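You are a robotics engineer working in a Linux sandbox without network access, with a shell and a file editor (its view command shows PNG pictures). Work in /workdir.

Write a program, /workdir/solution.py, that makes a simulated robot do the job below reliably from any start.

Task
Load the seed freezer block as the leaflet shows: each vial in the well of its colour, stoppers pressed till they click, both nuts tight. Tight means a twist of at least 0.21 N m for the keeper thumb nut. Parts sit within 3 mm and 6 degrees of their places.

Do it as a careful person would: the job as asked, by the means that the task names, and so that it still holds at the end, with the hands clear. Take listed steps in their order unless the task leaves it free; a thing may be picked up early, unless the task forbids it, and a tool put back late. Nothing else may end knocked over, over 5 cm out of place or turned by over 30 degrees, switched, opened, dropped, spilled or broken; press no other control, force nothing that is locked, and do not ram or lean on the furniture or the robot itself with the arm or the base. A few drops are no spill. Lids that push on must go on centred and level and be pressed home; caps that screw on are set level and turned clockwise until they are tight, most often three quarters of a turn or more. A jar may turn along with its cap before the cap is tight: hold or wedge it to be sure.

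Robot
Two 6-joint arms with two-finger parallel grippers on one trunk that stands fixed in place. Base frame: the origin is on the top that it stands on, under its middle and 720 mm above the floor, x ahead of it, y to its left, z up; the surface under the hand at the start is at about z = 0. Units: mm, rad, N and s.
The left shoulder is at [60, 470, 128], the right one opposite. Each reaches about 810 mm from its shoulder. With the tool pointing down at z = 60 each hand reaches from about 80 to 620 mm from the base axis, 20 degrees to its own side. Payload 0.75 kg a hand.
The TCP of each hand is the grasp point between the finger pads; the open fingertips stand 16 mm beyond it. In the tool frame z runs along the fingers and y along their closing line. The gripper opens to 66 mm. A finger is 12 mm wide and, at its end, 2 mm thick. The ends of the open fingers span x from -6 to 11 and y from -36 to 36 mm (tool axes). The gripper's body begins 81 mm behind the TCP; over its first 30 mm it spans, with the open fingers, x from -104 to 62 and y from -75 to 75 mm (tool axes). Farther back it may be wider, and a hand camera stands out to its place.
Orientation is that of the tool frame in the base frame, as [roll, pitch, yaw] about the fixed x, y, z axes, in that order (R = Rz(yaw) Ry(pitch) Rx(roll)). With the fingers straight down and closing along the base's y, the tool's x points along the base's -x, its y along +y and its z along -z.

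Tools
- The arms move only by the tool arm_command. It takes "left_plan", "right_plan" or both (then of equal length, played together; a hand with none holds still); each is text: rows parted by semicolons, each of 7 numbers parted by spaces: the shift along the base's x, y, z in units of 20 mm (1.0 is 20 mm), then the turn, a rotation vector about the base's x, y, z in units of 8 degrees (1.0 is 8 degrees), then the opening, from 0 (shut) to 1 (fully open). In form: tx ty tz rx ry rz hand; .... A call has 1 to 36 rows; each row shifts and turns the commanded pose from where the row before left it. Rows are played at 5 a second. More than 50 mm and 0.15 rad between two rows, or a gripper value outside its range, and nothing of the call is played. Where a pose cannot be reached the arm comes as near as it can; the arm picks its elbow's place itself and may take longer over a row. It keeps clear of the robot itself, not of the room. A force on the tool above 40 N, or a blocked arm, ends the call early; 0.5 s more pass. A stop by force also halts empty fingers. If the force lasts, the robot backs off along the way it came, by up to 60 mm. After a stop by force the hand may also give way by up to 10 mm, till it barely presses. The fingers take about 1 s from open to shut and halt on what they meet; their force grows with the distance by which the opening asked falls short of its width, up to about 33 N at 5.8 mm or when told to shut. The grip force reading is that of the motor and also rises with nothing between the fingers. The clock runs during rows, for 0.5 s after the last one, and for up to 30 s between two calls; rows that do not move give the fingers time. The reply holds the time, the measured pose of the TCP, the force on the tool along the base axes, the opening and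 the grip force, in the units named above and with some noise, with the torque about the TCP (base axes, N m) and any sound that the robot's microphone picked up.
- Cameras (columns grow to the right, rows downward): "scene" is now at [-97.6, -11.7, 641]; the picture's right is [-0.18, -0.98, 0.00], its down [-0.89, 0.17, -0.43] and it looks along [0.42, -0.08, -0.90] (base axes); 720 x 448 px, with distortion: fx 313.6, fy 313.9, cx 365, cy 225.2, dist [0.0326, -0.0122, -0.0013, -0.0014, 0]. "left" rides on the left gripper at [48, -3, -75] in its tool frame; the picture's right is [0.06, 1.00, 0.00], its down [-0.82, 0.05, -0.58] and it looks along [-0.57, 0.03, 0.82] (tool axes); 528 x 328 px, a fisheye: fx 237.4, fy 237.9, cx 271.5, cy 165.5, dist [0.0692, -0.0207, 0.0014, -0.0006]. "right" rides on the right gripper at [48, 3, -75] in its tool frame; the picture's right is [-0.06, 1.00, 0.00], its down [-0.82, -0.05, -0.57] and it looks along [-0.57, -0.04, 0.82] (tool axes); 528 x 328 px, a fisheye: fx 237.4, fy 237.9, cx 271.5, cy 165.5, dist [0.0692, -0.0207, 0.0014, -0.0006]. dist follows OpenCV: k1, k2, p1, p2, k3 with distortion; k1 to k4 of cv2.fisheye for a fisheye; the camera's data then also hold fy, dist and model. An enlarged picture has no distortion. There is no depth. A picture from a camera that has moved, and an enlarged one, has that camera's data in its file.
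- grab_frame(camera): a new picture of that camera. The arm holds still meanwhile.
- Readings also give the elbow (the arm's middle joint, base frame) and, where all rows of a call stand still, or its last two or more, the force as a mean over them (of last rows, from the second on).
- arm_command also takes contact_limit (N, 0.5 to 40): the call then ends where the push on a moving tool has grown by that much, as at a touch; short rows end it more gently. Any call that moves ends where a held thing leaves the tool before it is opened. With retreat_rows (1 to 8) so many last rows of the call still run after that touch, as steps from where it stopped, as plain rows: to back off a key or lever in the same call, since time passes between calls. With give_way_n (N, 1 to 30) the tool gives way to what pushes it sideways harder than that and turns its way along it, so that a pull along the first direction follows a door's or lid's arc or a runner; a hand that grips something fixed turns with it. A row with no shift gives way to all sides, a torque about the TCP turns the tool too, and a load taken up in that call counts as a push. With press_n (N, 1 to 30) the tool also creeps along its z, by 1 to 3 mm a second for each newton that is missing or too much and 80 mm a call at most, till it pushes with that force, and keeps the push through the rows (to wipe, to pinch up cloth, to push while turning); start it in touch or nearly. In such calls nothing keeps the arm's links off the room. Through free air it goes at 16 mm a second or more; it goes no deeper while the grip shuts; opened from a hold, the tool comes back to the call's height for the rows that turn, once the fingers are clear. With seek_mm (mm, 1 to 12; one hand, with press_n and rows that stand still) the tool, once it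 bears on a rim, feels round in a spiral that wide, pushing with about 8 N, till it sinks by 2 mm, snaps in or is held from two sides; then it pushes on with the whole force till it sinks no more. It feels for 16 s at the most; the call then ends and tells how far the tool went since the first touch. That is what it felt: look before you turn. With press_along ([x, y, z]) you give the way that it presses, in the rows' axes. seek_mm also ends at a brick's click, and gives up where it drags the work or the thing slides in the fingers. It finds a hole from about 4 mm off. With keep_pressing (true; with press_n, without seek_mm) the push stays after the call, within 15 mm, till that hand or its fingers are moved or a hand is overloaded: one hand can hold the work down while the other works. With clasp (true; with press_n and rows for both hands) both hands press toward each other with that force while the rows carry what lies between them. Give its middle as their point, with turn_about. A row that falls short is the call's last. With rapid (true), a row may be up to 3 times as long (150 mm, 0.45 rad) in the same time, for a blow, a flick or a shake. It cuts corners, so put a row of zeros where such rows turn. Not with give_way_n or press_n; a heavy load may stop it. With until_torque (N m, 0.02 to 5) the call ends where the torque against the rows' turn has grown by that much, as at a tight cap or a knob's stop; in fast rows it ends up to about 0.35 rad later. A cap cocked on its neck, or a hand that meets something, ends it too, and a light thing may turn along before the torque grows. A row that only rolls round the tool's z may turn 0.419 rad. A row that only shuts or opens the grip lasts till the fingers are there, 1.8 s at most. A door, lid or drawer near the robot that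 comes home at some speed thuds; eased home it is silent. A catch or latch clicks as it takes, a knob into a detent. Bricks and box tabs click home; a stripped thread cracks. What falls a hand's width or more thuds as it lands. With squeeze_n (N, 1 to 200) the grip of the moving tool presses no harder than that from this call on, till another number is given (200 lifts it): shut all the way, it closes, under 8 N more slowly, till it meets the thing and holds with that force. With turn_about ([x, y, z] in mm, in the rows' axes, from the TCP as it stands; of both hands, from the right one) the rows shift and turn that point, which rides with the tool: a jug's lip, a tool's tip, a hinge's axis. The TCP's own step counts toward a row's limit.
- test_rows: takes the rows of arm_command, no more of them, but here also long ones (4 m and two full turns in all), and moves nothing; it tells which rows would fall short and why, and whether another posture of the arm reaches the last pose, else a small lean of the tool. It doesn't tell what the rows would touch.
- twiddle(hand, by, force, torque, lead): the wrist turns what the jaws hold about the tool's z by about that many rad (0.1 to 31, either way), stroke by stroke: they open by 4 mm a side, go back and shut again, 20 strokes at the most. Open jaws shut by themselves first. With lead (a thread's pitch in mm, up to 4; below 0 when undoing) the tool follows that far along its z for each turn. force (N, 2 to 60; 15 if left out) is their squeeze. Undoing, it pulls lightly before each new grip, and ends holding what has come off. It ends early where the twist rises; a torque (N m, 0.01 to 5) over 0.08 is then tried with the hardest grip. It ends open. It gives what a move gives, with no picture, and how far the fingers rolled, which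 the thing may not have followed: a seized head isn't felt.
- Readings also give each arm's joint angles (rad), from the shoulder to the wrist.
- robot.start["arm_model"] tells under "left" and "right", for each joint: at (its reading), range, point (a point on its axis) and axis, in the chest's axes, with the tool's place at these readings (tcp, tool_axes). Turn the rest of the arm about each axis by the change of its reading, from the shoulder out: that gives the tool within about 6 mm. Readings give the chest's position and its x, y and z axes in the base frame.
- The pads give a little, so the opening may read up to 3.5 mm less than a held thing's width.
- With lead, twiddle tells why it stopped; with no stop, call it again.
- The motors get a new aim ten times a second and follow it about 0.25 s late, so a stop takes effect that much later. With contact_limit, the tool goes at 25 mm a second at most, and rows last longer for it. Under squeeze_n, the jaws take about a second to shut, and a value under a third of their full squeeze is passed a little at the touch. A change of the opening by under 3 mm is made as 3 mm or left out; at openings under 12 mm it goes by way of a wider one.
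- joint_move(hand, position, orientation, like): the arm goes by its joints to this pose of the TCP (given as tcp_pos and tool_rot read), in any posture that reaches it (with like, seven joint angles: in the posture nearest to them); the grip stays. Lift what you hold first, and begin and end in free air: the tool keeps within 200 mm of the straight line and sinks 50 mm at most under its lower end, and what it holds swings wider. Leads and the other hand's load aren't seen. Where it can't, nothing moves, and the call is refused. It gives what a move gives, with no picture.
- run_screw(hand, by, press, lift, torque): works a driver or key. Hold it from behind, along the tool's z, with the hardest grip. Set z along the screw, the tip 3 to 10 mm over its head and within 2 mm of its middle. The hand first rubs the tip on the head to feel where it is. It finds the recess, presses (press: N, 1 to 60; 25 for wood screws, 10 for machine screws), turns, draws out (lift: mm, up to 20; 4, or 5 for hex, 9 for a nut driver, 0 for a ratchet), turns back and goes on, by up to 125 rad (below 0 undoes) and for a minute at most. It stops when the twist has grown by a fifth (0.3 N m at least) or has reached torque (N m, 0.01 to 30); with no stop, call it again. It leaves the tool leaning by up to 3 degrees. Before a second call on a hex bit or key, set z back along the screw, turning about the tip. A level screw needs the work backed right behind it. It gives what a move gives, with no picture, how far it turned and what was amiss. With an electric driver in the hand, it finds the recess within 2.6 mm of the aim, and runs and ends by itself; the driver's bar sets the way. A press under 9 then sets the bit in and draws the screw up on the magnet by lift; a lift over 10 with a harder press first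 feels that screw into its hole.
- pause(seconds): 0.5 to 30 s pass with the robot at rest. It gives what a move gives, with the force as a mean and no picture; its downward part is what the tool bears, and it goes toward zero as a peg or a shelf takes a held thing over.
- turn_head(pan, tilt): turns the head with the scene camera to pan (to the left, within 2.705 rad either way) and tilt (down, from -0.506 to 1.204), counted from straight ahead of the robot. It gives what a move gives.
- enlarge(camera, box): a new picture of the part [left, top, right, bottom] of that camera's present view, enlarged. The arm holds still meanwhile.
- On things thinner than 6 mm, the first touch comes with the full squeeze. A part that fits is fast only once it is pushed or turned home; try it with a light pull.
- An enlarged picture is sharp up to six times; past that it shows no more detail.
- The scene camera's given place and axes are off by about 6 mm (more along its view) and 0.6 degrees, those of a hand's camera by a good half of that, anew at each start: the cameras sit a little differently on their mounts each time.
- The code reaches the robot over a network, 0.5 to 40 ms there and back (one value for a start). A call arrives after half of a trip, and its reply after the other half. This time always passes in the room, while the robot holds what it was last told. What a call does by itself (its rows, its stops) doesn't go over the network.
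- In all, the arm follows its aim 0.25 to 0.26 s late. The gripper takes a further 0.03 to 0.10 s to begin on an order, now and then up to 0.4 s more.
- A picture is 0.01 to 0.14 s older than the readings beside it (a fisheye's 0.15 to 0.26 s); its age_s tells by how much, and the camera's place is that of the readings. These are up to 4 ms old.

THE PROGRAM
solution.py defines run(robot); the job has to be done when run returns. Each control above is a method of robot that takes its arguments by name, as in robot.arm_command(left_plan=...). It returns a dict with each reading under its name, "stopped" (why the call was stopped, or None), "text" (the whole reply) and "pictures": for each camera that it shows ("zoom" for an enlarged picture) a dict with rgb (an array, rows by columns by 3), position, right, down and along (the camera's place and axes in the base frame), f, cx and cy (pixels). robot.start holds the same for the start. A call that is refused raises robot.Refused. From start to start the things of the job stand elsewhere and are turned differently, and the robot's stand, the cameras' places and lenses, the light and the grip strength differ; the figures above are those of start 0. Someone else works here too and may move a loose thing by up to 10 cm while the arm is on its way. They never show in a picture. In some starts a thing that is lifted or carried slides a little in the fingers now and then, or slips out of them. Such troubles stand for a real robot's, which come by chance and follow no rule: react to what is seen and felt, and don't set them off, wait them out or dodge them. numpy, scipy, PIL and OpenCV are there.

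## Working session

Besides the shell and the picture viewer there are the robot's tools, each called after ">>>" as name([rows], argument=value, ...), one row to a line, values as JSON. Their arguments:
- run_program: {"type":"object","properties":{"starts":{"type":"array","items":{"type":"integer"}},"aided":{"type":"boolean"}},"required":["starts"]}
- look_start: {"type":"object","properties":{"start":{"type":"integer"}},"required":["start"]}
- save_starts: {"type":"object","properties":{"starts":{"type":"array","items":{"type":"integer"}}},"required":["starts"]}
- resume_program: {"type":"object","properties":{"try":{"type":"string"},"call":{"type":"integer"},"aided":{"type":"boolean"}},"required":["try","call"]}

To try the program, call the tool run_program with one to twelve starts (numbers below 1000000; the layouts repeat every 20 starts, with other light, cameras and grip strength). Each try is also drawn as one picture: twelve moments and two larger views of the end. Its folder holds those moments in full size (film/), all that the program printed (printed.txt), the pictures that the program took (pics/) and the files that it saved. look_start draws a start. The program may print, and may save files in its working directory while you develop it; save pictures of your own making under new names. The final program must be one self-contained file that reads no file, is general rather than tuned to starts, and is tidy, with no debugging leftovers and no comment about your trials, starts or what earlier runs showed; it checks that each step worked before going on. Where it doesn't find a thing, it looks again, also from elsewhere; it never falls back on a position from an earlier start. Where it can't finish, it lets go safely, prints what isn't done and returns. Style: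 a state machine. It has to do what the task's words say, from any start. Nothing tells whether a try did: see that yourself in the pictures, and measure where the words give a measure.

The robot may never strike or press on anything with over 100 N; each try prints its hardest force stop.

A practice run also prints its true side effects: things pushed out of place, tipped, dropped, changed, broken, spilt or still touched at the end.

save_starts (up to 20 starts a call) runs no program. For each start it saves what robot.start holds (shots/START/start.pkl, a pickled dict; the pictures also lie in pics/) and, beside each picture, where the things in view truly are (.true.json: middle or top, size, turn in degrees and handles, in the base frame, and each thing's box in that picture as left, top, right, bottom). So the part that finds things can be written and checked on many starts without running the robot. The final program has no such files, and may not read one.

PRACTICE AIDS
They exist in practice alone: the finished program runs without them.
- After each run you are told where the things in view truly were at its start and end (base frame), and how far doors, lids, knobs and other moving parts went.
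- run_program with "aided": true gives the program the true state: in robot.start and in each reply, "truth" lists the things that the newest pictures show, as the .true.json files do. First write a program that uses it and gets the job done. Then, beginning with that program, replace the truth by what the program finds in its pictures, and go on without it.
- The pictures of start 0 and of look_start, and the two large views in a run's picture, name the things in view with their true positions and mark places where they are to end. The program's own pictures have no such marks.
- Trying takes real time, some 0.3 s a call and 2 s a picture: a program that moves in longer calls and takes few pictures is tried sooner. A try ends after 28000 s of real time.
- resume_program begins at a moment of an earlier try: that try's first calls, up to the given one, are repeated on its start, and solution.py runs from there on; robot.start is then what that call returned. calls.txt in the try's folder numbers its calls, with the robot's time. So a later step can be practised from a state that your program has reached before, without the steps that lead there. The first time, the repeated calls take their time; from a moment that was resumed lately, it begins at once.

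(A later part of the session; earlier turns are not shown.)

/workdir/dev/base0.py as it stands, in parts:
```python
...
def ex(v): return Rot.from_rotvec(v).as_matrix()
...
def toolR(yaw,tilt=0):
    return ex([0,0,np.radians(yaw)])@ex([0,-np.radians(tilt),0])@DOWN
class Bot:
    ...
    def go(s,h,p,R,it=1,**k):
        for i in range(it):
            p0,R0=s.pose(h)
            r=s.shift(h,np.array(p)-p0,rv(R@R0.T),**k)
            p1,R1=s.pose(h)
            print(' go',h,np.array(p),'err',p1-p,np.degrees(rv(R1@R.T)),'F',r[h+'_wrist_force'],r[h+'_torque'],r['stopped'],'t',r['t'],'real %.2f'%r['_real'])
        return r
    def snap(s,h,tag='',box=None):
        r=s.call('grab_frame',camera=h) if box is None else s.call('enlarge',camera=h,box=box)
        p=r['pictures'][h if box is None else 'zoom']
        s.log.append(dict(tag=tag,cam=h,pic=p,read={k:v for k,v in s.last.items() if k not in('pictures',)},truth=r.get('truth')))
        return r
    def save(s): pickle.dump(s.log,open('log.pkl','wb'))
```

View /workdir/tmp/a.png

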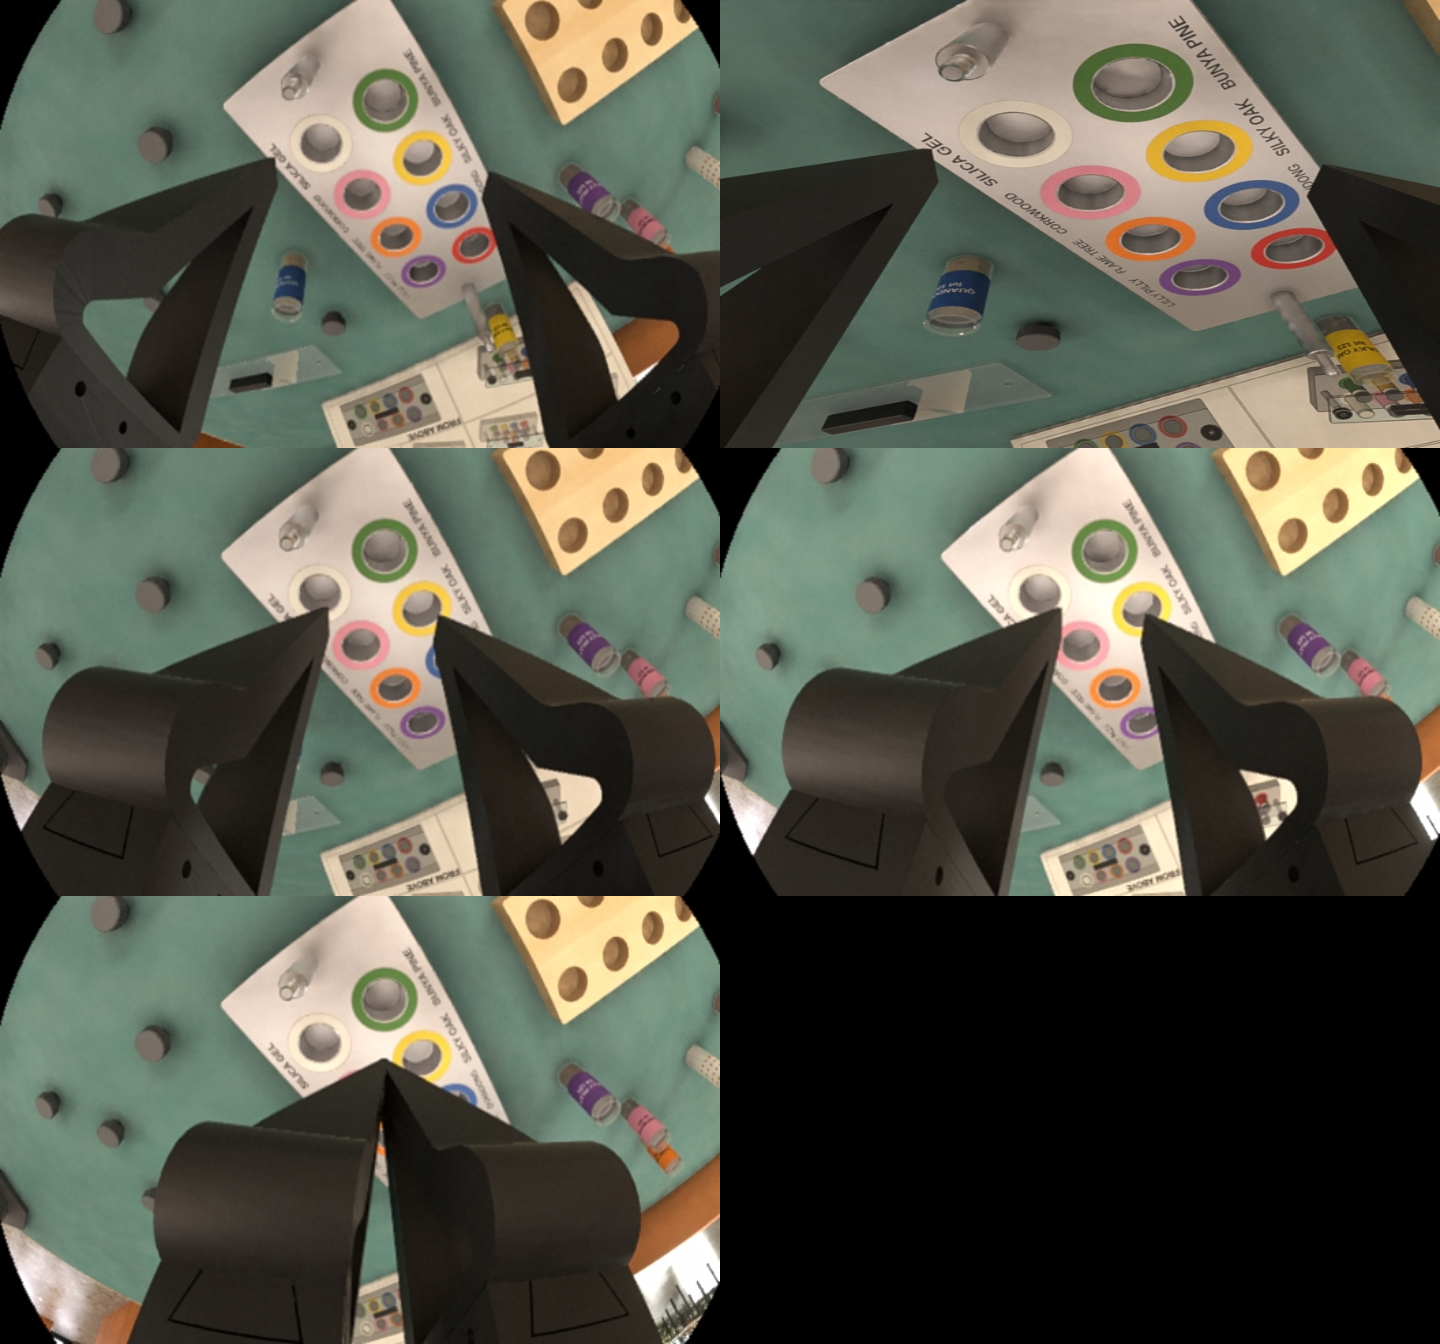

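```bash
cd /workdir; cat dev/base0.py > solution.py; cat >> solution.py <<'EOF'
def run(robot):
    b=Bot(robot)
    blk=[t for t in robot.start['truth'] if 'block' in t['name']][0]
    c=np.array(blk['centre'][:2]+[28.])
    pickle.dump(robot.start,open('start.pkl','wb'))
    park={'left':[330,430,250],'right':[330,-430,250]}
    for h in park: b.go(h,park[h],toolR(0))
    p=b.snap('scene')['pictures']['scene']
    d=c-p['position']; u=p['cx']+p['f']*d@p['right']/(d@p['along']); v=p['cy']+p['f']*d@p['down']/(d@p['along'])
    b.snap('scene',box=[int(u-70),int(v-45),int(u+70),int(v+45)])
    rng=np.random.default_rng(1)
    for h,sg in (('left',1),('right',-1)):
        sh=np.array([60,470*sg])
        for i in range(36):
            pos=c+[rng.uniform(-60,30),sg*rng.uniform(-30,130),0]; pos[2]=rng.uniform(135,220)
            rad=np.degrees(np.arctan2(*(pos[:2]-sh)[::-1]))
            yaw=np.degrees(np.arctan2(*(c[:2]-pos[:2])[::-1]))+rng.uniform(-40,40)
            yaw=rad+np.clip((yaw-rad+180)%360-180,-110,110)
            R=ex(np.radians(rng.uniform(-10,20))*np.array([np.sin(np.radians(rad)),-np.cos(np.radians(rad)),0]))@ex(np.radians(rng.uniform(-8,8))*np.array([np.cos(np.radians(rad)),np.sin(np.radians(rad)),0]))@toolR(yaw)
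            b.go(h,pos,R,step=35,still=1)
            b.snap(h,'pose')
            if i%6==0: b.snap(h,'zoom',box=[132,30,396,200])
        b.go(h,park[h],toolR(0))
    b.save()
EOF
```

```text
(no output)
```

>>> run_program(starts=[13,17], aided=true)

```text
start 13: the program ran to its end; ended at 213 s after 162 calls; force stops 0; side effects: none; picture: runs/005_start13/film.png
truly, at the start (base frame, mm): seed freezer block middle [312.0, 41.0, 50.0], turned -86.0 degrees; seed vial middle [419.0, 248.0, 31.0], turned 99.0 degrees; seed vial middle [419.0, 97.0, 31.0], turned 37.0 degrees; seed vial middle [320.0, 422.0, 31.0], turned 40.0 degrees; seed vial middle [272.0, 468.0, 31.0], turned 20.0 degrees; seed vial middle [215.0, -205.0, 31.0], turned -83.0 degrees; seed vial middle [501.0, 14.0, 31.0], turned 9.0 degrees; seed vial middle [80.0, 58.0, 31.0], turned 139.0 degrees; silica gel cartridge middle [505.0, 317.0, 36.0], turned 173.0 degrees; keeper plate middle [453.0, -334.0, 12.0], turned 21.0 degrees; stopper middle [294.0, -159.0, 10.0], turned 146.0 degrees; stopper middle [196.0, 101.0, 10.0], turned 112.0 degrees; stopper middle [362.0, -127.0, 10.0], turned 116.0 degrees; stopper middle [145.0, 79.0, 10.0], turned 98.0 degrees; stopper middle [462.0, -143.0, 10.0], turned -81.0 degrees; stopper middle [478.0, -68.0, 10.0], turned 141.0 degrees
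truly, at the end (base frame, mm): seed freezer block middle [312.0, 41.0, 50.0], turned -86.0 degrees; seed vial middle [419.0, 248.0, 31.0], turned 99.0 degrees; seed vial middle [419.0, 97.0, 31.0], turned 37.0 degrees; seed vial middle [320.0, 422.0, 31.0], turned 40.0 degrees; seed vial middle [272.0, 468.0, 31.0], turned 20.0 degrees; seed vial middle [215.0, -205.0, 31.0], turned -83.0 degrees; seed vial middle [501.0, 14.0, 31.0], turned 9.0 degrees; seed vial middle [80.0, 58.0, 31.0], turned 139.0 degrees; silica gel cartridge middle [505.0, 317.0, 36.0], turned 173.0 degrees; keeper plate middle [453.0, -334.0, 12.0], turned 21.0 degrees; stopper middle [294.0, -159.0, 10.0], turned 146.0 degrees; stopper middle [196.0, 101.0, 10.0], turned 112.0 degrees; stopper middle [362.0, -127.0, 10.0], turned 116.0 degrees; stopper middle [145.0, 79.0, 10.0], turned 98.0 degrees; stopper middle [462.0, -143.0, 10.0], turned -81.0 degrees; stopper middle [478.0, -68.0, 10.0], turned 141.0 degrees
.06  -0.58 -16.36] [-2.35  2.05 -0.37] F [3.9, 10.9, -0.4] [0.13, -0.15, -0.12] None t 168.3 real 1.81
 go right [319.14  50.71 203.54] err [-25.34 -46.91   6.86] [ 6.13  1.66 54.15] F [-6.7, -12.9, -3.5] [0.34, -0.05, 0.07] None t 170.2 real 1.04
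 go right [269.71  32.04 176.99] err [ -1.41   1.16 -18.19] [-2.2   0.89 -0.35] F [12.4, 29.2, 6.3] [-0.34, 0.24, -0.03] None t 171.3 real 0.61
 go right [271.18 -53.57 158.62] err [0.32 0.37 6.48] [-0.92  3.97  0.71] F [8.5, 18.3, 3.5] [-0.31, 0.27, -0.06] None t 174.7 real 1.89
 go right [267.69  -6.63 166.99] err [ 1.31 -5.57 10.21] [-0.04 -1.82  0.38] F [-6.1, -18.1, -6.4] [0.36, -0.05, 0.1] None t 176.8 real 1.61
 go right [326.98  62.73 205.35] err [-1.18  4.07 -0.15] [-1.6  -0.15 -0.35] F [-4.4, -9.0, -1.0] [0.34, -0.08, 0.06] None t 180.7 real 2.15
 go right [266.46   0.29 172.35] err [  1.44   0.81 -15.15] [-1.96  2.19 -0.8 ] F [11.8, 24.5, 5.3] [-0.3, 0.22, 0.01] None t 184.4 real 1.98
 go right [270.35  14.46 181.18] err [-3.25 -0.96 16.42] [ 0.89 -1.92  0.65] F [-6.8, -11.8, -3.7] [0.33, -0.22, -0.04] None t 185.9 real 0.79
 go right [314.22 -62.29 165.38] err [ -0.02   1.79 -11.68] [-2.36  1.94  0.17] F [10.3, 15.0, 2.2] [-0.38, 0.15, 0.08] None t 189.9 real 2.01
 go right [269.77  -5.35 167.8 ] err [ 1.23 -3.55 12.3 ] [-1.04 -2.1   0.73] F [-7.7, -20.9, -7.8] [0.34, -0.06, 0.14] None t 192.8 real 1.61
 go right [294.9  -31.32 167.64] err [ -1.1    4.22 -14.54] [-1.53  1.56 -0.16] F [7.6, 16.6, 1.5] [-0.2, 0.05, -0.08] None t 195.3 real 1.53
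 go right [325.25  -3.67 158.22] err [ 1.45 -2.53 -1.62] [-0.79 -0.44 -0.49] F [10.2, 16.0, 1.3] [-0.24, 0.2, 0.07] None t 197.1 real 1.05
 go right [310.16  26.4  195.47] err [ 3.24 -5.9  10.03] [ 3.2  -3.09  4.51] F [-4.4, -9.8, -2.1] [0.34, -0.1, 0.06] None t 198.8 real 1.20
 go right [288.1   14.84 217.8 ] err [  1.3    3.96 -16.4 ] [-2.31  0.29 -0.4 ] F [10.2, 24.3, 6.4] [-0.15, 0.17, 0.01] None t 200.9 real 1.14
 go right [260.25  37.4  219.29] err [-0.45  1.6   0.01] [-0.1  -0.24  0.06] F [8.2, 25.3, 7.5] [-0.38, 0.16, -0.01] None t 202.0 real 0.79
 go right [313.33   0.61 170.4 ] err [-4.33 -3.81 16.1 ] [ 0.25  2.95 -0.5 ] F [-14.2, -23.9, -11.1] [0.36, -0.1, -0.07] None t 205.4 real 2.04
 go right [275.47   8.38 180.33] err [ 3.83 -1.68 -6.13] [-1.88 -0.15  0.35] F [-7.2, -19.0, -8.7] [0.37, -0.11, 0.06] None t 208.9 real 2.17
 go right [ 330 -430  250] err [-2.5  1.5  5.8] [0.61 0.52 0.03] F [5.2, 1.9, -2.1] [-0.03, -0.37, -0.03] None t 213.0 real 2.27

start 17: the program ran to its end; ended at 214 s after 162 calls; force stops 0; side effects: none; picture: runs/005_start17/film.png
truly, at the start (base frame, mm): seed freezer block middle [263.0, 54.0, 50.0], turned -94.0 degrees; seed vial middle [284.0, 313.0, 37.0], turned -132.0 degrees; seed vial middle [468.0, 224.0, 31.0], turned 104.0 degrees; seed vial middle [109.0, 303.0, 31.0], turned 22.0 degrees; seed vial middle [188.0, 333.0, 31.0], turned 17.0 degrees; seed vial middle [461.0, 361.0, 31.0], turned -156.0 degrees; seed vial middle [440.0, -66.0, 31.0], turned -31.0 degrees; seed vial middle [403.0, 81.0, 31.0], turned -50.0 degrees; silica gel cartridge middle [406.0, 134.0, 36.0], turned -167.0 degrees; keeper plate middle [477.0, -346.0, 12.0], turned 92.0 degrees; stopper middle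 [112.0, 49.0, 10.0], turned -67.0 degrees; stopper middle [306.0, -229.0, 10.0], turned 21.0 degrees; stopper middle [317.0, -141.0, 10.0], turned -11.0 degrees; stopper middle [488.0, 125.0, 10.0], turned 1.0 degrees; stopper middle [98.0, -20.0, 10.0], turned 141.0 degrees; stopper middle [452.0, -16.0, 10.0], turned 130.0 degrees
truly, at the end (base frame, mm): seed freezer block middle [263.0, 54.0, 50.0], turned -94.0 degrees; seed vial middle [284.0, 313.0, 37.0], turned -132.0 degrees; seed vial middle [468.0, 224.0, 31.0], turned 104.0 degrees; seed vial middle [109.0, 303.0, 31.0], turned 22.0 degrees; seed vial middle [188.0, 333.0, 31.0], turned 17.0 degrees; seed vial middle [461.0, 361.0, 31.0], turned -156.0 degrees; seed vial middle [440.0, -66.0, 31.0], turned -31.0 degrees; seed vial middle [403.0, 81.0, 31.0], turned -50.0 degrees; silica gel cartridge middle [406.0, 134.0, 36.0], turned -167.0 degrees; keeper plate middle [477.0, -346.0, 12.0], turned 92.0 degrees; stopper middle [112.0, 49.0, 10.0], turned -67.0 degrees; stopper middle [306.0, -229.0, 10.0], turned 21.0 degrees; stopper middle [317.0, -141.0, 10.0], turned -11.0 degrees; stopper middle [488.0, 125.0, 10.0], turned 1.0 degrees; stopper middle [98.0, -20.0, 10.0], turned 141.0 degrees; stopper middle [452.0, -16.0, 10.0], turned 130.0 degrees
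4   4.72 -13.86] [-1.54  1.68 -0.01] F [10.2, 26.8, 6.8] [0.35, -0.23, -0.1] None t 169.0 real 2.02
 go right [270.14  63.71 203.54] err [-21.54 -41.21  11.06] [ 5.32  1.18 44.83] F [0.9, -0.7, 2.9] [0.41, -0.09, 0.04] None t 170.9 real 1.02
 go right [220.71  45.04 176.99] err [ -1.51  -0.44 -26.09] [-3.18  1.27 -0.35] F [2.5, 8.2, -2.3] [-0.37, 0.19, -0.01] None t 172.2 real 0.72
 go right [222.18 -40.57 158.62] err [-2.38  0.67 10.88] [-1.01  4.05  0.27] F [6.5, 20.7, 4.4] [-0.39, 0.07, -0.03] None t 175.5 real 1.87
 go right [218.69   6.37 166.99] err [ 1.71 -3.37 10.81] [ 0.4  -1.89  0.49] F [-5.2, -22.1, -8.9] [0.39, -0.02, 0.1] None t 177.7 real 1.16
 go right [277.98  75.73 205.35] err [-3.28  0.57 -3.45] [-1.78 -0.27  0.04] F [-11.3, -29.1, -12.1] [-0.01, 0.07, 0.08] None t 181.4 real 1.99
 go right [217.46  13.29 172.35] err [  4.44   3.11 -13.55] [-1.98  2.13 -0.81] F [9.3, 22.5, 2.4] [0.38, -0.06, -0.08] None t 185.0 real 2.03
 go right [221.35  27.46 181.18] err [-4.05 -3.36 16.22] [ 0.7  -1.38  0.83] F [-11.9, -29.8, -12.7] [0.35, -0.19, -0.03] None t 186.6 real 0.79
 go right [265.22 -49.29 165.38] err [  0.78   1.39 -12.18] [-2.32  2.32 -0.06] F [9.1, 18.4, 4.0] [-0.42, 0.16, 0.05] None t 190.5 real 2.30
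 go right [220.77   7.65 167.8 ] err [ 1.33 -2.55 11.7 ] [-0.94 -1.89  0.95] F [-5.8, -26.3, -9.7] [0.46, -0.06, 0.11] None t 193.5 real 1.65
 go right [245.9  -18.32 167.64] err [ -0.6    2.42 -14.44] [-1.53  1.24 -0.55] F [9.1, 24.1, 4.9] [-0.41, 0.13, -0.06] None t 196.0 real 1.40
 go right [276.25   9.33 158.22] err [-1.25 -0.83 -0.42] [-0.68 -0.89 -0.21] F [10.3, 20.5, 3.3] [-0.38, 0.1, 0.08] None t 197.8 real 1.19
 go right [261.16  39.4  195.47] err [ 4.24 -3.   12.23] [ 2.25 -2.41  2.7 ] F [-3.6, -8.1, -2.7] [0.37, -0.12, 0.04] None t 199.7 real 1.14
 go right [239.1   27.84 217.8 ] err [ -0.9    1.56 -18.1 ] [-2.1   0.13 -0.16] F [8.3, 27.1, 8.3] [-0.35, 0.13, -0.06] None t 201.9 real 1.30
 go right [211.25  50.4  219.29] err [-0.65  0.3   0.21] [-0.03 -0.13 -0.15] F [7.1, 27.9, 9.7] [-0.4, 0.17, -0.01] None t 203.1 real 0.73
 go right [264.33  13.61 170.4 ] err [-2.83 -2.31 15.9 ] [-0.03  3.07 -0.45] F [-14.1, -28.2, -12.5] [0.39, -0.09, -0.05] None t 206.4 real 1.92
 go right [226.47  21.38 180.33] err [ 1.73 -1.98 -3.93] [-1.97 -0.49  0.17] F [-3.5, -8.7, -3.3] [-0.18, 0.0, 0.02] None t 210.0 real 1.69
 go right [ 330 -430  250] err [0.8 1.3 0.6] [0.84 0.92 0.03] F [-2.5, 0.1, -10.1] [-0.02, -0.39, -0.03] None t 214.4 real 2.56
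```

```bash
cd /workdir; cat > dev/cam0.py <<'EOF'
import numpy as np, cv2, pickle
from scipy.spatial.transform import Rotation as Rot
from scipy.optimize import least_squares
np.set_printoptions(precision=2, suppress=True, linewidth=160)
def rpy(v): return Rot.from_euler('xyz', v).as_matrix()
def rv(R): return Rot.from_matrix(R).as_rotvec()
def ex(v): return Rot.from_rotvec(v).as_matrix()
def camR(p):
    R=np.column_stack([p['right'],p['down'],p['along']]); u,_,v=np.linalg.svd(R); return u@v
def proj(p,X,R=None,t=None):
    R=camR(p) if R is None else R; t=p['position'] if t is None else t
    c=(np.asarray(X,float)-t)@R
    m=p.get('model'); fy=p.get('fy',p['f'])
    if m=='fisheye':
        r=np.hypot(c[...,0],c[...,1])+1e-9; th=np.arctan2(r,c[...,2]); k=p['dist']; t2=th*th
        s=th*(1+t2*(k[0]+t2*(k[1]+t2*(k[2]+t2*k[3]))))/r
        x,y=c[...,0]*s,c[...,1]*s
    else:
        x,y=c[...,0]/c[...,2],c[...,1]/c[...,2]
        if m=='radial':
            k1,k2,p1,p2,k3=p['dist']; r2=x*x+y*y; s=1+r2*(k1+r2*(k2+r2*k3))
            x,y=x*s+2*p1*x*y+p2*(r2+2*x*x), y*s+p1*(r2+2*y*y)+2*p2*x*y
    return np.stack([p['cx']+p['f']*x,p['cy']+fy*y],-1)
def sample(img,uv):
    uv=uv.astype(np.float32); sh=uv.shape[:-1]
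    if uv.ndim==2: uv=uv[None]
    return cv2.remap(img,uv[...,0],uv[...,1],cv2.INTER_LINEAR).reshape(sh+img.shape[2:])
EOF
python3 - <<'EOF'
import sys; sys.path.insert(0,'dev')
from cam0 import *
out=[]
for s in (13,17):
    L=pickle.load(open(f'runs/005_start{s}/log.pkl','rb'))
    blk=[t for t in L[0]['truth'] if 'block' in t['name']][0]
    p=L[1]['pic']
    Rb=ex([0,0,np.radians(blk['yaw'])]); c=np.array(blk['centre'][:2]+[0.])
    xs,ys=np.meshgrid(np.arange(-150,150,.25),np.arange(80,-80,-.25))
    X=np.stack([xs,ys,xs*0+26],-1)@Rb.T+c
    im=sample(p['rgb'],proj(p,X))[:,:,::-1].copy()
    for x in range(-140,141,20): cv2.line(im,((x+150)*4,0),((x+150)*4,12),(0,0,255)); cv2.putText(im,str(x),((x+150)*4,25),0,.4,(0,0,255))
    for y in range(-60,61,20): cv2.line(im,(0,(80-y)*4),(12,(80-y)*4),(0,0,255)); cv2.putText(im,str(y),(15,(80-y)*4),0,.4,(0,0,255))
    out.append(im)
    print({k:v for k,v in L[2]['pic'].items() if k!='rgb'}); print({k:(v if k!='rgb' else v.shape) for k,v in L[3]['pic'].items()})
cv2.imwrite('tmp/a.png',np.vstack(out))
EOF
```

```text
{'position': array([256.7, 200.7, 225.6]), 'right': array([ 0.69,  0.72, -0.03]), 'down': array([ 0.6 , -0.56,  0.57]), 'along': array([ 0.4 , -0.41, -0.82]), 'f': 237.4, 'cx': 271.5, 'cy': 165.5, 'fy': 237.9, 'dist': array([ 0.07, -0.02,  0.  , -0.  ]), 'model': 'fisheye', 'age_s': 0.234}
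{'position': array([256.6, 200.7, 225.6]), 'right': array([ 0.69,  0.72, -0.03]), 'down': array([ 0.6 , -0.56,  0.57]), 'along': array([ 0.4 , -0.41, -0.82]), 'f': 389.4, 'cx': 282.1, 'cy': 369.2, 'age_s': 0.254, 'rgb': (528, 528, 3)}
{'position': array([212.5, 214.5, 222.9]), 'right': array([ 0.69,  0.72, -0.02]), 'down': array([ 0.6 , -0.56,  0.57]), 'along': array([ 0.4 , -0.4 , -0.82]), 'f': 237.4, 'cx': 271.5, 'cy': 165.5, 'fy': 237.9, 'dist': array([ 0.07, -0.02,  0.  , -0.  ]), 'model': 'fisheye', 'age_s': 0.195}
{'position': array([212.5, 214.5, 222.9]), 'right': array([ 0.69,  0.72, -0.02]), 'down': array([ 0.6 , -0.56,  0.57]), 'along': array([ 0.4 , -0.4 , -0.82]), 'f': 389.4, 'cx': 282.1, 'cy': 369.2, 'age_s': 0.181, 'rgb': (528, 528, 3)}
```

View /workdir/tmp/a.png

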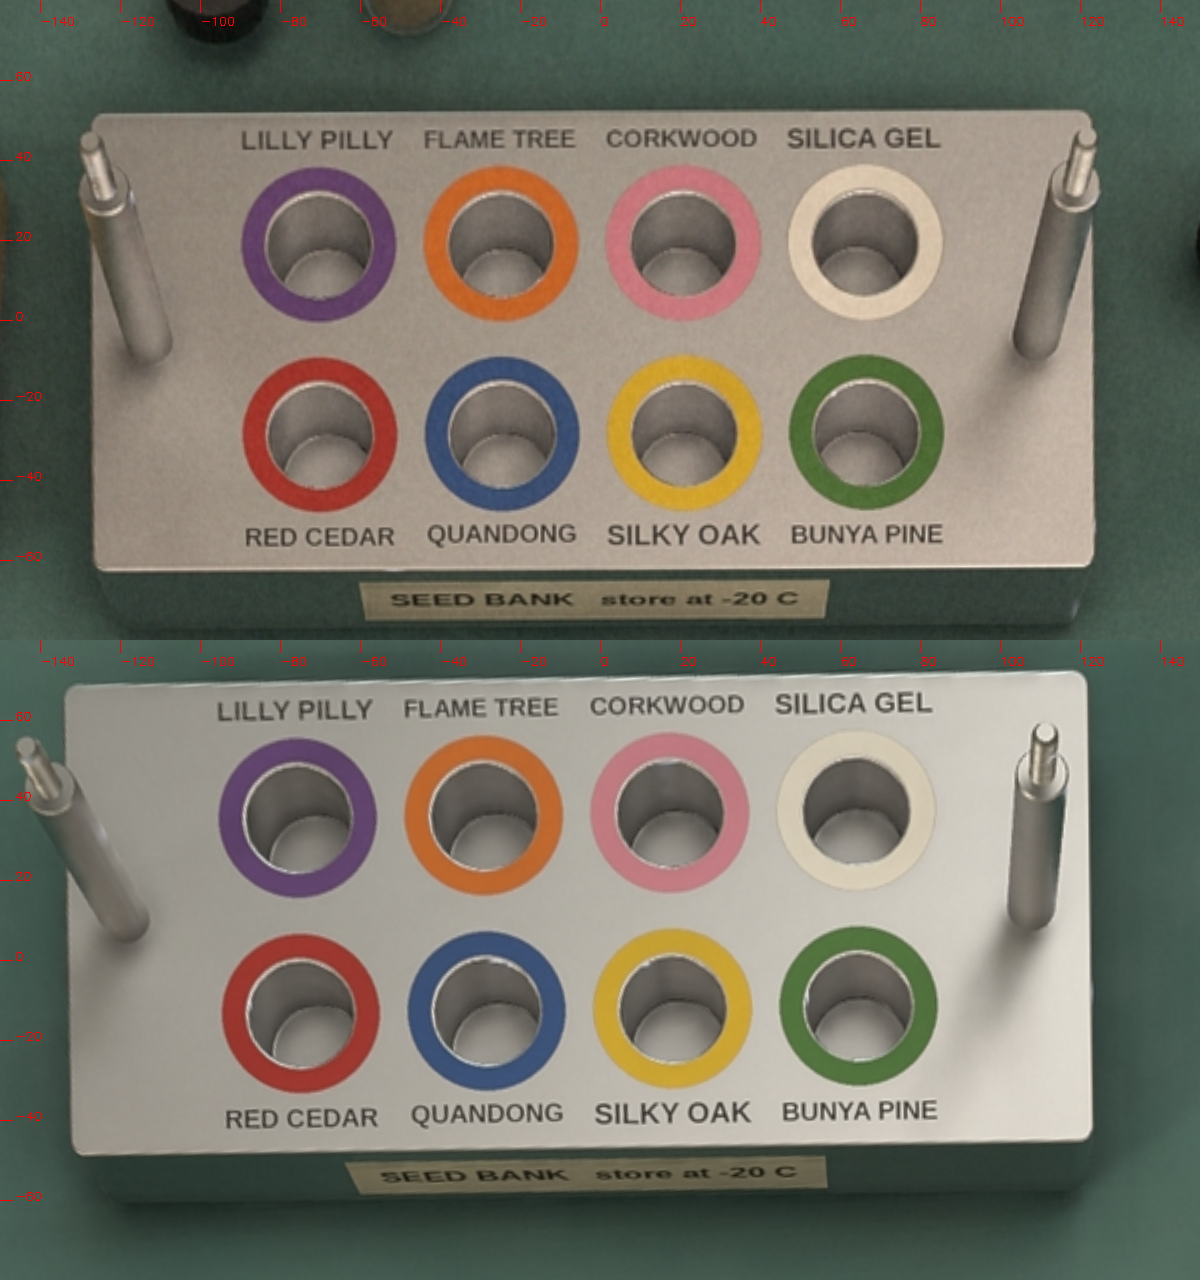

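```bash
cd /workdir; cat > dev/ring0.py <<'EOF'
from cam0 import *
H=26.
WELLS=np.array([[x,y,H] for y in (24,-24) for x in (-69,-23,23,69)],float)
COLS=np.array([[100,65,115],[210,105,45],[205,120,130],[215,205,180],[170,50,45],[58,82,122],[210,165,45],[75,115,55]],float)
def chroma(im):
    l=np.log(im.astype(np.float32)+12); return l-l.mean(-1,keepdims=True)
def fit_block(p,R,t,search=45,verbose=False):
    # R,t : camera in block frame
    im=p['rgb']; ch=chroma(cv2.GaussianBlur(im,(0,0),0.7)); 
    xs,ys=np.meshgrid(np.arange(-95-search,95+search+1,1.),np.arange(-50-search,50+search+1,1.))
    rect=sample(ch,proj(p,np.stack([xs,ys,xs*0+H],-1),R,t))
    tx,ty=np.meshgrid(np.arange(-95,96,1.),np.arange(-50,51,1.))
    T=np.zeros(tx.shape+(3,),np.float32); cc=chroma(COLS); cc-=cc[3]*0.7
    for w,c in zip(WELLS,cc):
        r=np.hypot(tx-w[0],ty-w[1]); T[(r>12)&(r<21)]=c/np.linalg.norm(c)**.5
    m=cv2.matchTemplate(rect,T-T.mean((0,1)),cv2.TM_CCORR)
    j,i=np.unravel_index(m.argmax(),m.shape); t=t-[i-search,j-search,0]
    a=np.linspace(0,2*np.pi,48,endpoint=False); dirs=np.stack([np.cos(a),np.sin(a),0*a],-1)
    lg=np.log(cv2.GaussianBlur(im,(0,0),0.5).astype(np.float32)+12)
    for rng in (8,6,4,2.5,1.5,1.5):
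        pts=[];ws=[]
        for k,w in enumerate(WELLS):
            if k==3: continue
            rr=19.5+np.arange(-rng-2,rng+2.01,.25)
            uv=proj(p,w+dirs[:,None]*rr[None,:,None],R,t)
            ok=((uv>2)&(uv<np.array(im.shape[1::-1])-3)).all((1,2))
            pr=sample(im.astype(np.float32),uv)
            u=COLS[k]-COLS[k].mean()*np.array([1.03,1,.95]); u-=u.mean(); u/=np.linalg.norm(u)
            s=pr@u; g=np.zeros_like(s); g[:,8:-8]=sum(s[:,8-q:s.shape[1]-8-q]-s[:,8+q:s.shape[1]-8+q] for q in (1,2,3,4))/4
            jj=g.argmax(1); n=np.arange(48); jj=np.clip(jj,9,len(rr)-10)
            off=0.5*(g[n,jj-1]-g[n,jj+1])/(g[n,jj-1]-2*g[n,jj]+g[n,jj+1]-1e-9)
            outer=pr[n,np.minimum(jj+6,len(rr)-1)]; inner=pr[n,jj-6]
            ok&=(g[n,jj]>8)&(abs(off)<1)&(outer.mean(-1)>70)&(inner.max(-1)>65)
            r=rr[jj]+off*.25
            pts.append(proj(p,w+dirs*r[:,None],R,t)[ok]); ws.append(np.repeat(w[None],ok.sum(),0))
        uv=np.vstack(pts); W=np.vstack(ws)
        if len(uv)<60: return None
        rays=unproj(p,uv)
        def res(x):
            d=rays@(ex(x[:3])@R).T; o=t+x[3:6]; P=o+d*((H-o[2])/d[:,2])[:,None]
            return np.linalg.norm(P-W,axis=1)-19.5-x[6]
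        def res2(x): return np.r_[res(x),x[6]*5]
        sol=least_squares(res2,np.zeros(7),loss='cauchy',f_scale=rng/8,x_scale=[.01]*3+[1]*4)
        R=ex(sol.x[:3])@R; t=t+sol.x[3:6]
    r=sol.fun
    return R,t,len(uv),np.median(abs(r)),sol.x[6]
def unproj(p,uv):
    x=(uv[...,0]-p['cx'])/p['f']; y=(uv[...,1]-p['cy'])/p.get('fy',p['f'])
    if p.get('model')=='fisheye':
        rd=np.hypot(x,y)+1e-12; th=rd.copy(); k=p['dist']
        for _ in range(8):
            t2=th*th; th=rd/(1+t2*(k[0]+t2*(k[1]+t2*(k[2]+t2*k[3]))))
        return np.stack([x/rd*np.sin(th),y/rd*np.sin(th),np.cos(th)],-1)
    d=np.stack([x,y,x*0+1],-1); return d/np.linalg.norm(d,axis=-1,keepdims=True)
EOF
python3 - <<'EOF'
import sys; sys.path.insert(0,'dev')
from ring0 import *
for s in (13,17):
    L=pickle.load(open(f'runs/005_start{s}/log.pkl','rb'))
    blk=[t for t in L[0]['truth'] if 'block' in t['name']][0]
    Rb=ex([0,0,np.radians(blk['yaw'])]); c=np.array(blk['centre'][:2]+[0.])
    out=[]
    for l in L[1:]:
        p=l['pic']; R0=camR(p); t0=p['position']
        f=fit_block(p,Rb.T@R0,Rb.T@(t0-c))
        if f is None: print('fail'); continue
        R=Rb@f[0]; t=Rb@f[1]+c
        h=l['cam']
        if h=='scene': print(h,t-t0,np.degrees(rv(R@R0.T)),f[2:]); continue
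        tcp=np.array(l['read'][h+'_tcp_pos']); E=R@R0.T
        e=t+E@(tcp-t0)-tcp
        if s==13 and (h=='left' or len(out)<55): print(h,l['tag'],'dcam',t-t0,'dtcp',e,'rot',np.degrees(rv(E)),'%d %.2f %.2f'%f[2:],np.array(l['read'][h+'_joint angles']))
        out.append((l,R,t,f[2],f[3]))
    pickle.dump(out,open(f'tmp/fit{s}.pkl','wb'))
EOF
```

```text
scene [1.04 1.77 6.76] [-0.12  0.06 -0.34] (336, np.float64(0.04424102169779943), np.float64(-0.062457239185108475))
left pose dcam [-1.71 -0.31 -7.19] dtcp [-1.64 -2.57 -6.11] rot [-2.09  0.31  0.78] 227 0.10 -0.38 [0.91 0.1  0.   1.71 0.03 1.34 0.07]
left zoom dcam [-2.45 -0.31 -7.65] dtcp [-2.25 -2.62 -6.49] rot [-2.14  0.22  0.81] 260 0.05 -0.07 [0.91 0.1  0.   1.71 0.03 1.34 0.07]
left pose dcam [-3.68  0.12 -7.22] dtcp [-3.91 -3.11 -5.36] rot [-2.41  0.36  0.32] 336 0.11 -0.18 [ 0.97  0.28  0.    1.38  0.01  1.29 -1.66]
left pose dcam [ -3.26  -1.46 -10.19] dtcp [-3.14 -4.73 -8.58] rot [-2.41  0.08  0.33] 296 0.15 -0.39 [ 0.98  0.27  0.    1.48  0.    1.53 -0.35]
left pose dcam [-2.58  2.37 -8.42] dtcp [-3.42 -0.7  -7.93] rot [-2.4   0.61 -0.35] 335 0.13 -0.42 [ 1.18  0.3   0.    1.24 -0.16  1.51  0.59]
left pose dcam [-4.27 -0.39 -9.69] dtcp [-4.43 -3.92 -8.3 ] rot [-2.49  0.17  0.16] 324 0.14 -0.32 [ 0.94  0.36  0.    1.23 -0.11  1.66 -1.24]
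left pose dcam [ 0.76  1.9  -3.99] dtcp [-1.11 -1.07 -6.41] rot [-2.25  1.58 -0.19] 279 0.10 -0.23 [ 1.11  0.42  0.    1.13 -0.12  1.47  1.97]
left pose dcam [-3.61 -1.75 -9.31] dtcp [-3.67 -4.21 -7.49] rot [-2.24  0.46  0.55] 293 0.11 -0.49 [ 1.13  0.16  0.    1.59 -0.09  1.29 -0.21]
left zoom dcam [-2.89 -1.57 -8.82] dtcp [-3.42 -4.   -7.19] rot [-2.17  0.79  0.47] 336 0.05 -0.10 [ 1.13  0.16  0.    1.59 -0.09  1.29 -0.21]
left pose dcam [-6.07  0.7  -9.71] dtcp [-5.76 -2.03 -7.72] rot [-2.25 -0.36 -0.15] 260 0.13 -0.41 [ 1.08  0.35  0.    1.13 -0.08  1.54  0.03]
left pose dcam [-1.22 -2.2  -8.73] dtcp [-1.77 -5.74 -8.  ] rot [-2.59  0.37 -0.15] 255 0.11 -0.61 [ 1.06  0.18  0.    1.5  -0.09  1.56  0.32]
left pose dcam [ 1.19  3.15 -2.57] dtcp [-0.85 -0.25 -4.46] rot [-2.32  1.6  -0.39] 320 0.16 -0.28 [ 1.14  0.27  0.    1.27 -0.03  1.34  1.94]
left pose dcam [ 0.84  2.94 -1.51] dtcp [-0.94  0.   -2.86] rot [-2.36  1.16  0.59] 271 0.12 -0.26 [1.11 0.34 0.   1.26 0.07 1.28 1.88]
left pose dcam [-4.47  2.79 -9.67] dtcp [-4.32 -1.22 -9.05] rot [-3.08 -0.06  0.38] 275 0.16 -0.41 [1.02 0.3  0.   1.28 0.03 1.68 0.61]
left pose dcam [-5.63  0.77 -7.34] dtcp [-5.51 -2.87 -6.16] rot [-2.61 -0.05  0.13] 334 0.16 -0.32 [ 1.    0.31  0.    1.29 -0.1   1.43 -1.72]
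left zoom dcam [-2.97  0.74 -8.6 ] dtcp [-3.69 -2.73 -7.14] rot [-2.49  0.56  0.12] 334 0.04 -0.09 [ 1.    0.31  0.    1.29 -0.1   1.43 -1.72]
left pose dcam [-2.48 -2.25 -7.27] dtcp [-1.93 -4.88 -4.99] rot [-2.26 -0.19  0.32] 289 0.12 -0.33 [ 0.84  0.06  0.    1.65  0.07  1.22 -1.25]
left pose dcam [-1.15  4.71 -3.96] dtcp [-1.93  0.93 -6.09] rot [-2.7   0.77 -0.37] 287 0.14 -0.24 [1.02 0.73 0.   0.5  0.05 1.95 1.92]
left pose dcam [ 1.25 -0.   -4.29] dtcp [-0.77 -2.52 -6.32] rot [-2.01  1.35  0.33] 297 0.09 -0.16 [1.02 0.59 0.   0.95 0.03 1.67 1.92]
left pose dcam [-2.   -2.8  -6.52] dtcp [-1.69 -4.26 -5.54] rot [-2.    0.45  1.31] 331 0.11 -0.41 [1.02 0.09 0.   1.64 0.07 1.27 0.35]
left pose dcam [-4.92 -1.18 -7.36] dtcp [-4.01 -4.23 -5.1 ] rot [-2.45 -0.25  0.66] 323 0.16 -0.30 [ 0.87  0.23  0.    1.32  0.13  1.5  -1.18]
left pose dcam [-2.06  1.87 -8.73] dtcp [-3.61 -1.88 -7.34] rot [-2.72  1.19  0.19] 316 0.12 -0.17 [ 0.99  0.58  0.    0.96 -0.06  1.64 -1.91]
left zoom dcam [-3.75  1.59 -8.2 ] dtcp [-4.59 -1.88 -7.27] rot [-2.54  0.65  0.13] 314 0.04 -0.06 [ 0.99  0.58  0.    0.96 -0.06  1.64 -1.91]
left pose dcam [-1.37  2.42 -6.14] dtcp [-3.22 -1.16 -7.35] rot [-2.45  1.04  0.67] 331 0.10 -0.18 [ 1.05  0.51  0.    1.11 -0.09  1.47 -3.06]
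left pose dcam [-1.97 -2.1  -8.16] dtcp [-2.31 -4.84 -6.38] rot [-2.11  0.4   0.2 ] 336 0.18 -0.30 [ 0.93  0.18  0.    1.43 -0.    1.55 -0.77]
left pose dcam [-0.74  1.7  -5.61] dtcp [-2.13 -1.56 -6.15] rot [-2.41  1.06 -0.2 ] 313 0.14 -0.29 [ 1.15  0.4   0.    1.23 -0.06  1.54  0.85]
left pose dcam [-3.79 -1.67 -8.83] dtcp [-3.44 -4.4  -6.87] rot [-2.3   0.01  0.43] 278 0.14 -0.40 [ 0.93  0.22  0.    1.42 -0.11  1.41 -0.54]
left pose dcam [-3.38 -0.85 -7.45] dtcp [-2.46 -3.88 -5.39] rot [-2.36 -0.2   0.75] 336 0.13 -0.21 [ 0.93  0.36  0.    1.34  0.1   1.48 -0.69]
left pose dcam [-2.55 -2.59 -7.31] dtcp [-1.93 -4.92 -5.46] rot [-2.17 -0.    0.73] 315 0.12 -0.41 [ 0.91  0.15  0.    1.63  0.1   1.29 -0.18]
left zoom dcam [-2.04 -2.27 -7.32] dtcp [-1.84 -4.72 -5.52] rot [-2.21  0.24  0.57] 336 0.07 -0.10 [ 0.91  0.15  0.    1.63  0.1   1.29 -0.18]
left pose dcam [-5.52  0.63 -9.21] dtcp [-5.07 -2.79 -7.46] rot [-2.48 -0.22  0.21] 336 0.13 -0.26 [ 0.97  0.52  0.    1.02 -0.04  1.7  -0.78]
left pose dcam [-0.79  0.13 -6.71] dtcp [-2.17 -2.25 -7.83] rot [-2.01  1.14  0.07] 318 0.14 -0.24 [ 1.15  0.35  0.    1.39 -0.14  1.44  0.99]
left pose dcam [-5.01 -0.61 -9.69] dtcp [-4.57 -3.86 -7.86] rot [-2.41 -0.09  0.42] 314 0.14 -0.36 [ 0.99  0.24  0.    1.42 -0.08  1.5  -0.78]
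left pose dcam [-2.41 -3.45 -7.69] dtcp [-2.18 -5.68 -5.67] rot [-2.03  0.08  0.33] 300 0.19 -0.41 [ 0.95 -0.07  0.    1.74  0.02  1.32 -0.51]
left pose dcam [-2.3  -1.5  -4.99] dtcp [-1.48 -2.79 -2.83] rot [-1.98  0.04  0.78] 263 0.10 -0.37 [ 1.01  0.07  0.    1.81  0.07  0.9  -0.13]
left pose dcam [-5.41  0.9  -9.74] dtcp [-4.46 -2.91 -7.94] rot [-2.77 -0.51  0.39] 336 0.11 -0.39 [ 0.96  0.52  0.    1.1   0.05  1.7  -0.21]
left zoom dcam [-3.35  0.63 -9.64] dtcp [-3.45 -3.02 -8.06] rot [-2.64  0.22  0.35] 336 0.04 -0.08 [ 0.96  0.52  0.    1.1   0.05  1.7  -0.21]
left pose dcam [-3.46  0.04 -7.48] dtcp [-3.71 -3.3  -5.64] rot [-2.5   0.31  0.22] 330 0.13 -0.22 [ 0.99  0.39  0.    1.17 -0.03  1.39 -1.62]
left pose dcam [-2.68 -1.59 -8.95] dtcp [-2.94 -4.59 -7.19] rot [-2.33  0.26  0.09] 304 0.12 -0.42 [ 1.    0.18  0.    1.63 -0.04  1.34 -0.34]
left pose dcam [-1.7   1.64 -6.64] dtcp [-2.49 -1.14 -6.36] rot [-2.27  0.61 -0.27] 333 0.15 -0.42 [ 1.15  0.2   0.    1.45 -0.07  1.26  0.9 ]
left pose dcam [-3.61 -1.34 -6.96] dtcp [-2.5  -4.27 -4.6 ] rot [-2.37 -0.13  0.94] 331 0.16 -0.14 [ 0.86  0.16  0.    1.56  0.1   1.24 -1.24]
left pose dcam [-0.7  -1.99 -7.18] dtcp [-1.6  -4.55 -6.49] rot [-2.12  0.75  0.  ] 275 0.13 -0.43 [ 1.03 -0.01  0.    1.74 -0.08  1.35  0.26]
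right pose dcam [-0.25 -3.67 -4.92] dtcp [-0.61 -3.58 -5.09] rot [-0.83  0.34  1.95] 283 0.11 -0.18 [1.15 0.89 0.   0.27 0.12 2.08 1.11]
right zoom dcam [-1.26 -2.93 -5.57] dtcp [-1.64 -2.89 -5.75] rot [-0.9   0.35  2.02] 283 0.03 -0.03 [1.15 0.89 0.   0.27 0.12 2.08 1.11]
right pose dcam [ 0.05 -3.47 -4.87] dtcp [-1.31 -3.76 -5.44] rot [-0.9   0.1   2.09] 336 0.09 -0.15 [ 1.19  0.62  0.    0.98 -0.09  1.63  0.04]
right pose dcam [-0.92 -1.7  -6.38] dtcp [-0.74 -1.06 -6.25] rot [-0.91 -0.25  2.45] 317 0.08 -0.17 [1.18 0.69 0.   0.74 0.08 1.66 1.16]
right pose dcam [ 3.21 -2.89 -5.27] dtcp [ 2.12 -4.97 -6.38] rot [-1.26 -0.43  2.04] 327 0.14 -0.15 [ 1.04  0.34  0.    1.29 -0.14  1.27 -1.22]
right pose dcam [-0.19 -3.27 -4.86] dtcp [-1.09 -2.78 -5.29] rot [-0.99  0.15  2.23] 296 0.09 -0.18 [ 1.21  0.68  0.    0.78 -0.11  1.75  0.54]
right pose dcam [-1.1  -2.15 -7.04] dtcp [-0.79 -1.36 -6.87] rot [-1.23 -0.01  2.12] 336 0.09 -0.16 [ 1.23  0.89  0.    0.27 -0.15  1.85  1.37]
right pose dcam [-0.84 -2.78 -4.29] dtcp [-1.84 -2.98 -4.61] rot [-0.66  0.12  2.01] 336 0.08 -0.12 [ 1.13  0.66  0.    0.92 -0.09  1.77 -0.04]
right zoom dcam [-0.75 -2.82 -4.15] dtcp [-1.71 -3.23 -4.51] rot [-0.79  0.1   1.97] 294 0.03 -0.00 [ 1.13  0.66  0.    0.92 -0.09  1.77 -0.04]
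right pose dcam [ 1.12 -5.01 -6.54] dtcp [-0.63 -5.92 -7.54] rot [-1.34  0.3   2.05] 336 0.10 -0.15 [ 1.2   0.64  0.    0.81 -0.13  1.73 -0.09]
right pose dcam [ 0.15  0.21 -5.08] dtcp [ 1.11  0.63 -4.68] rot [-0.94  0.11  2.15] 289 0.09 -0.11 [ 1.14  0.9   0.    0.4  -0.1   1.68  1.94]
right pose dcam [ 0.38 -3.54 -4.89] dtcp [-0.92 -3.58 -5.44] rot [-0.86 -0.02  2.05] 336 0.08 -0.13 [ 1.2   0.62  0.    0.91 -0.09  1.62  0.1 ]
right pose dcam [-0.85 -2.93 -6.11] dtcp [-2.2  -3.55 -6.88] rot [-1.03 -0.11  1.9 ] 283 0.10 -0.14 [ 1.06  0.55  0.    1.05 -0.1   1.48 -0.3 ]
scene [-0.26 -1.24 -2.19] [ 0.15  0.82 -0.73] (336, np.float64(0.036955100663972396), np.float64(-0.0695570981150106))
```

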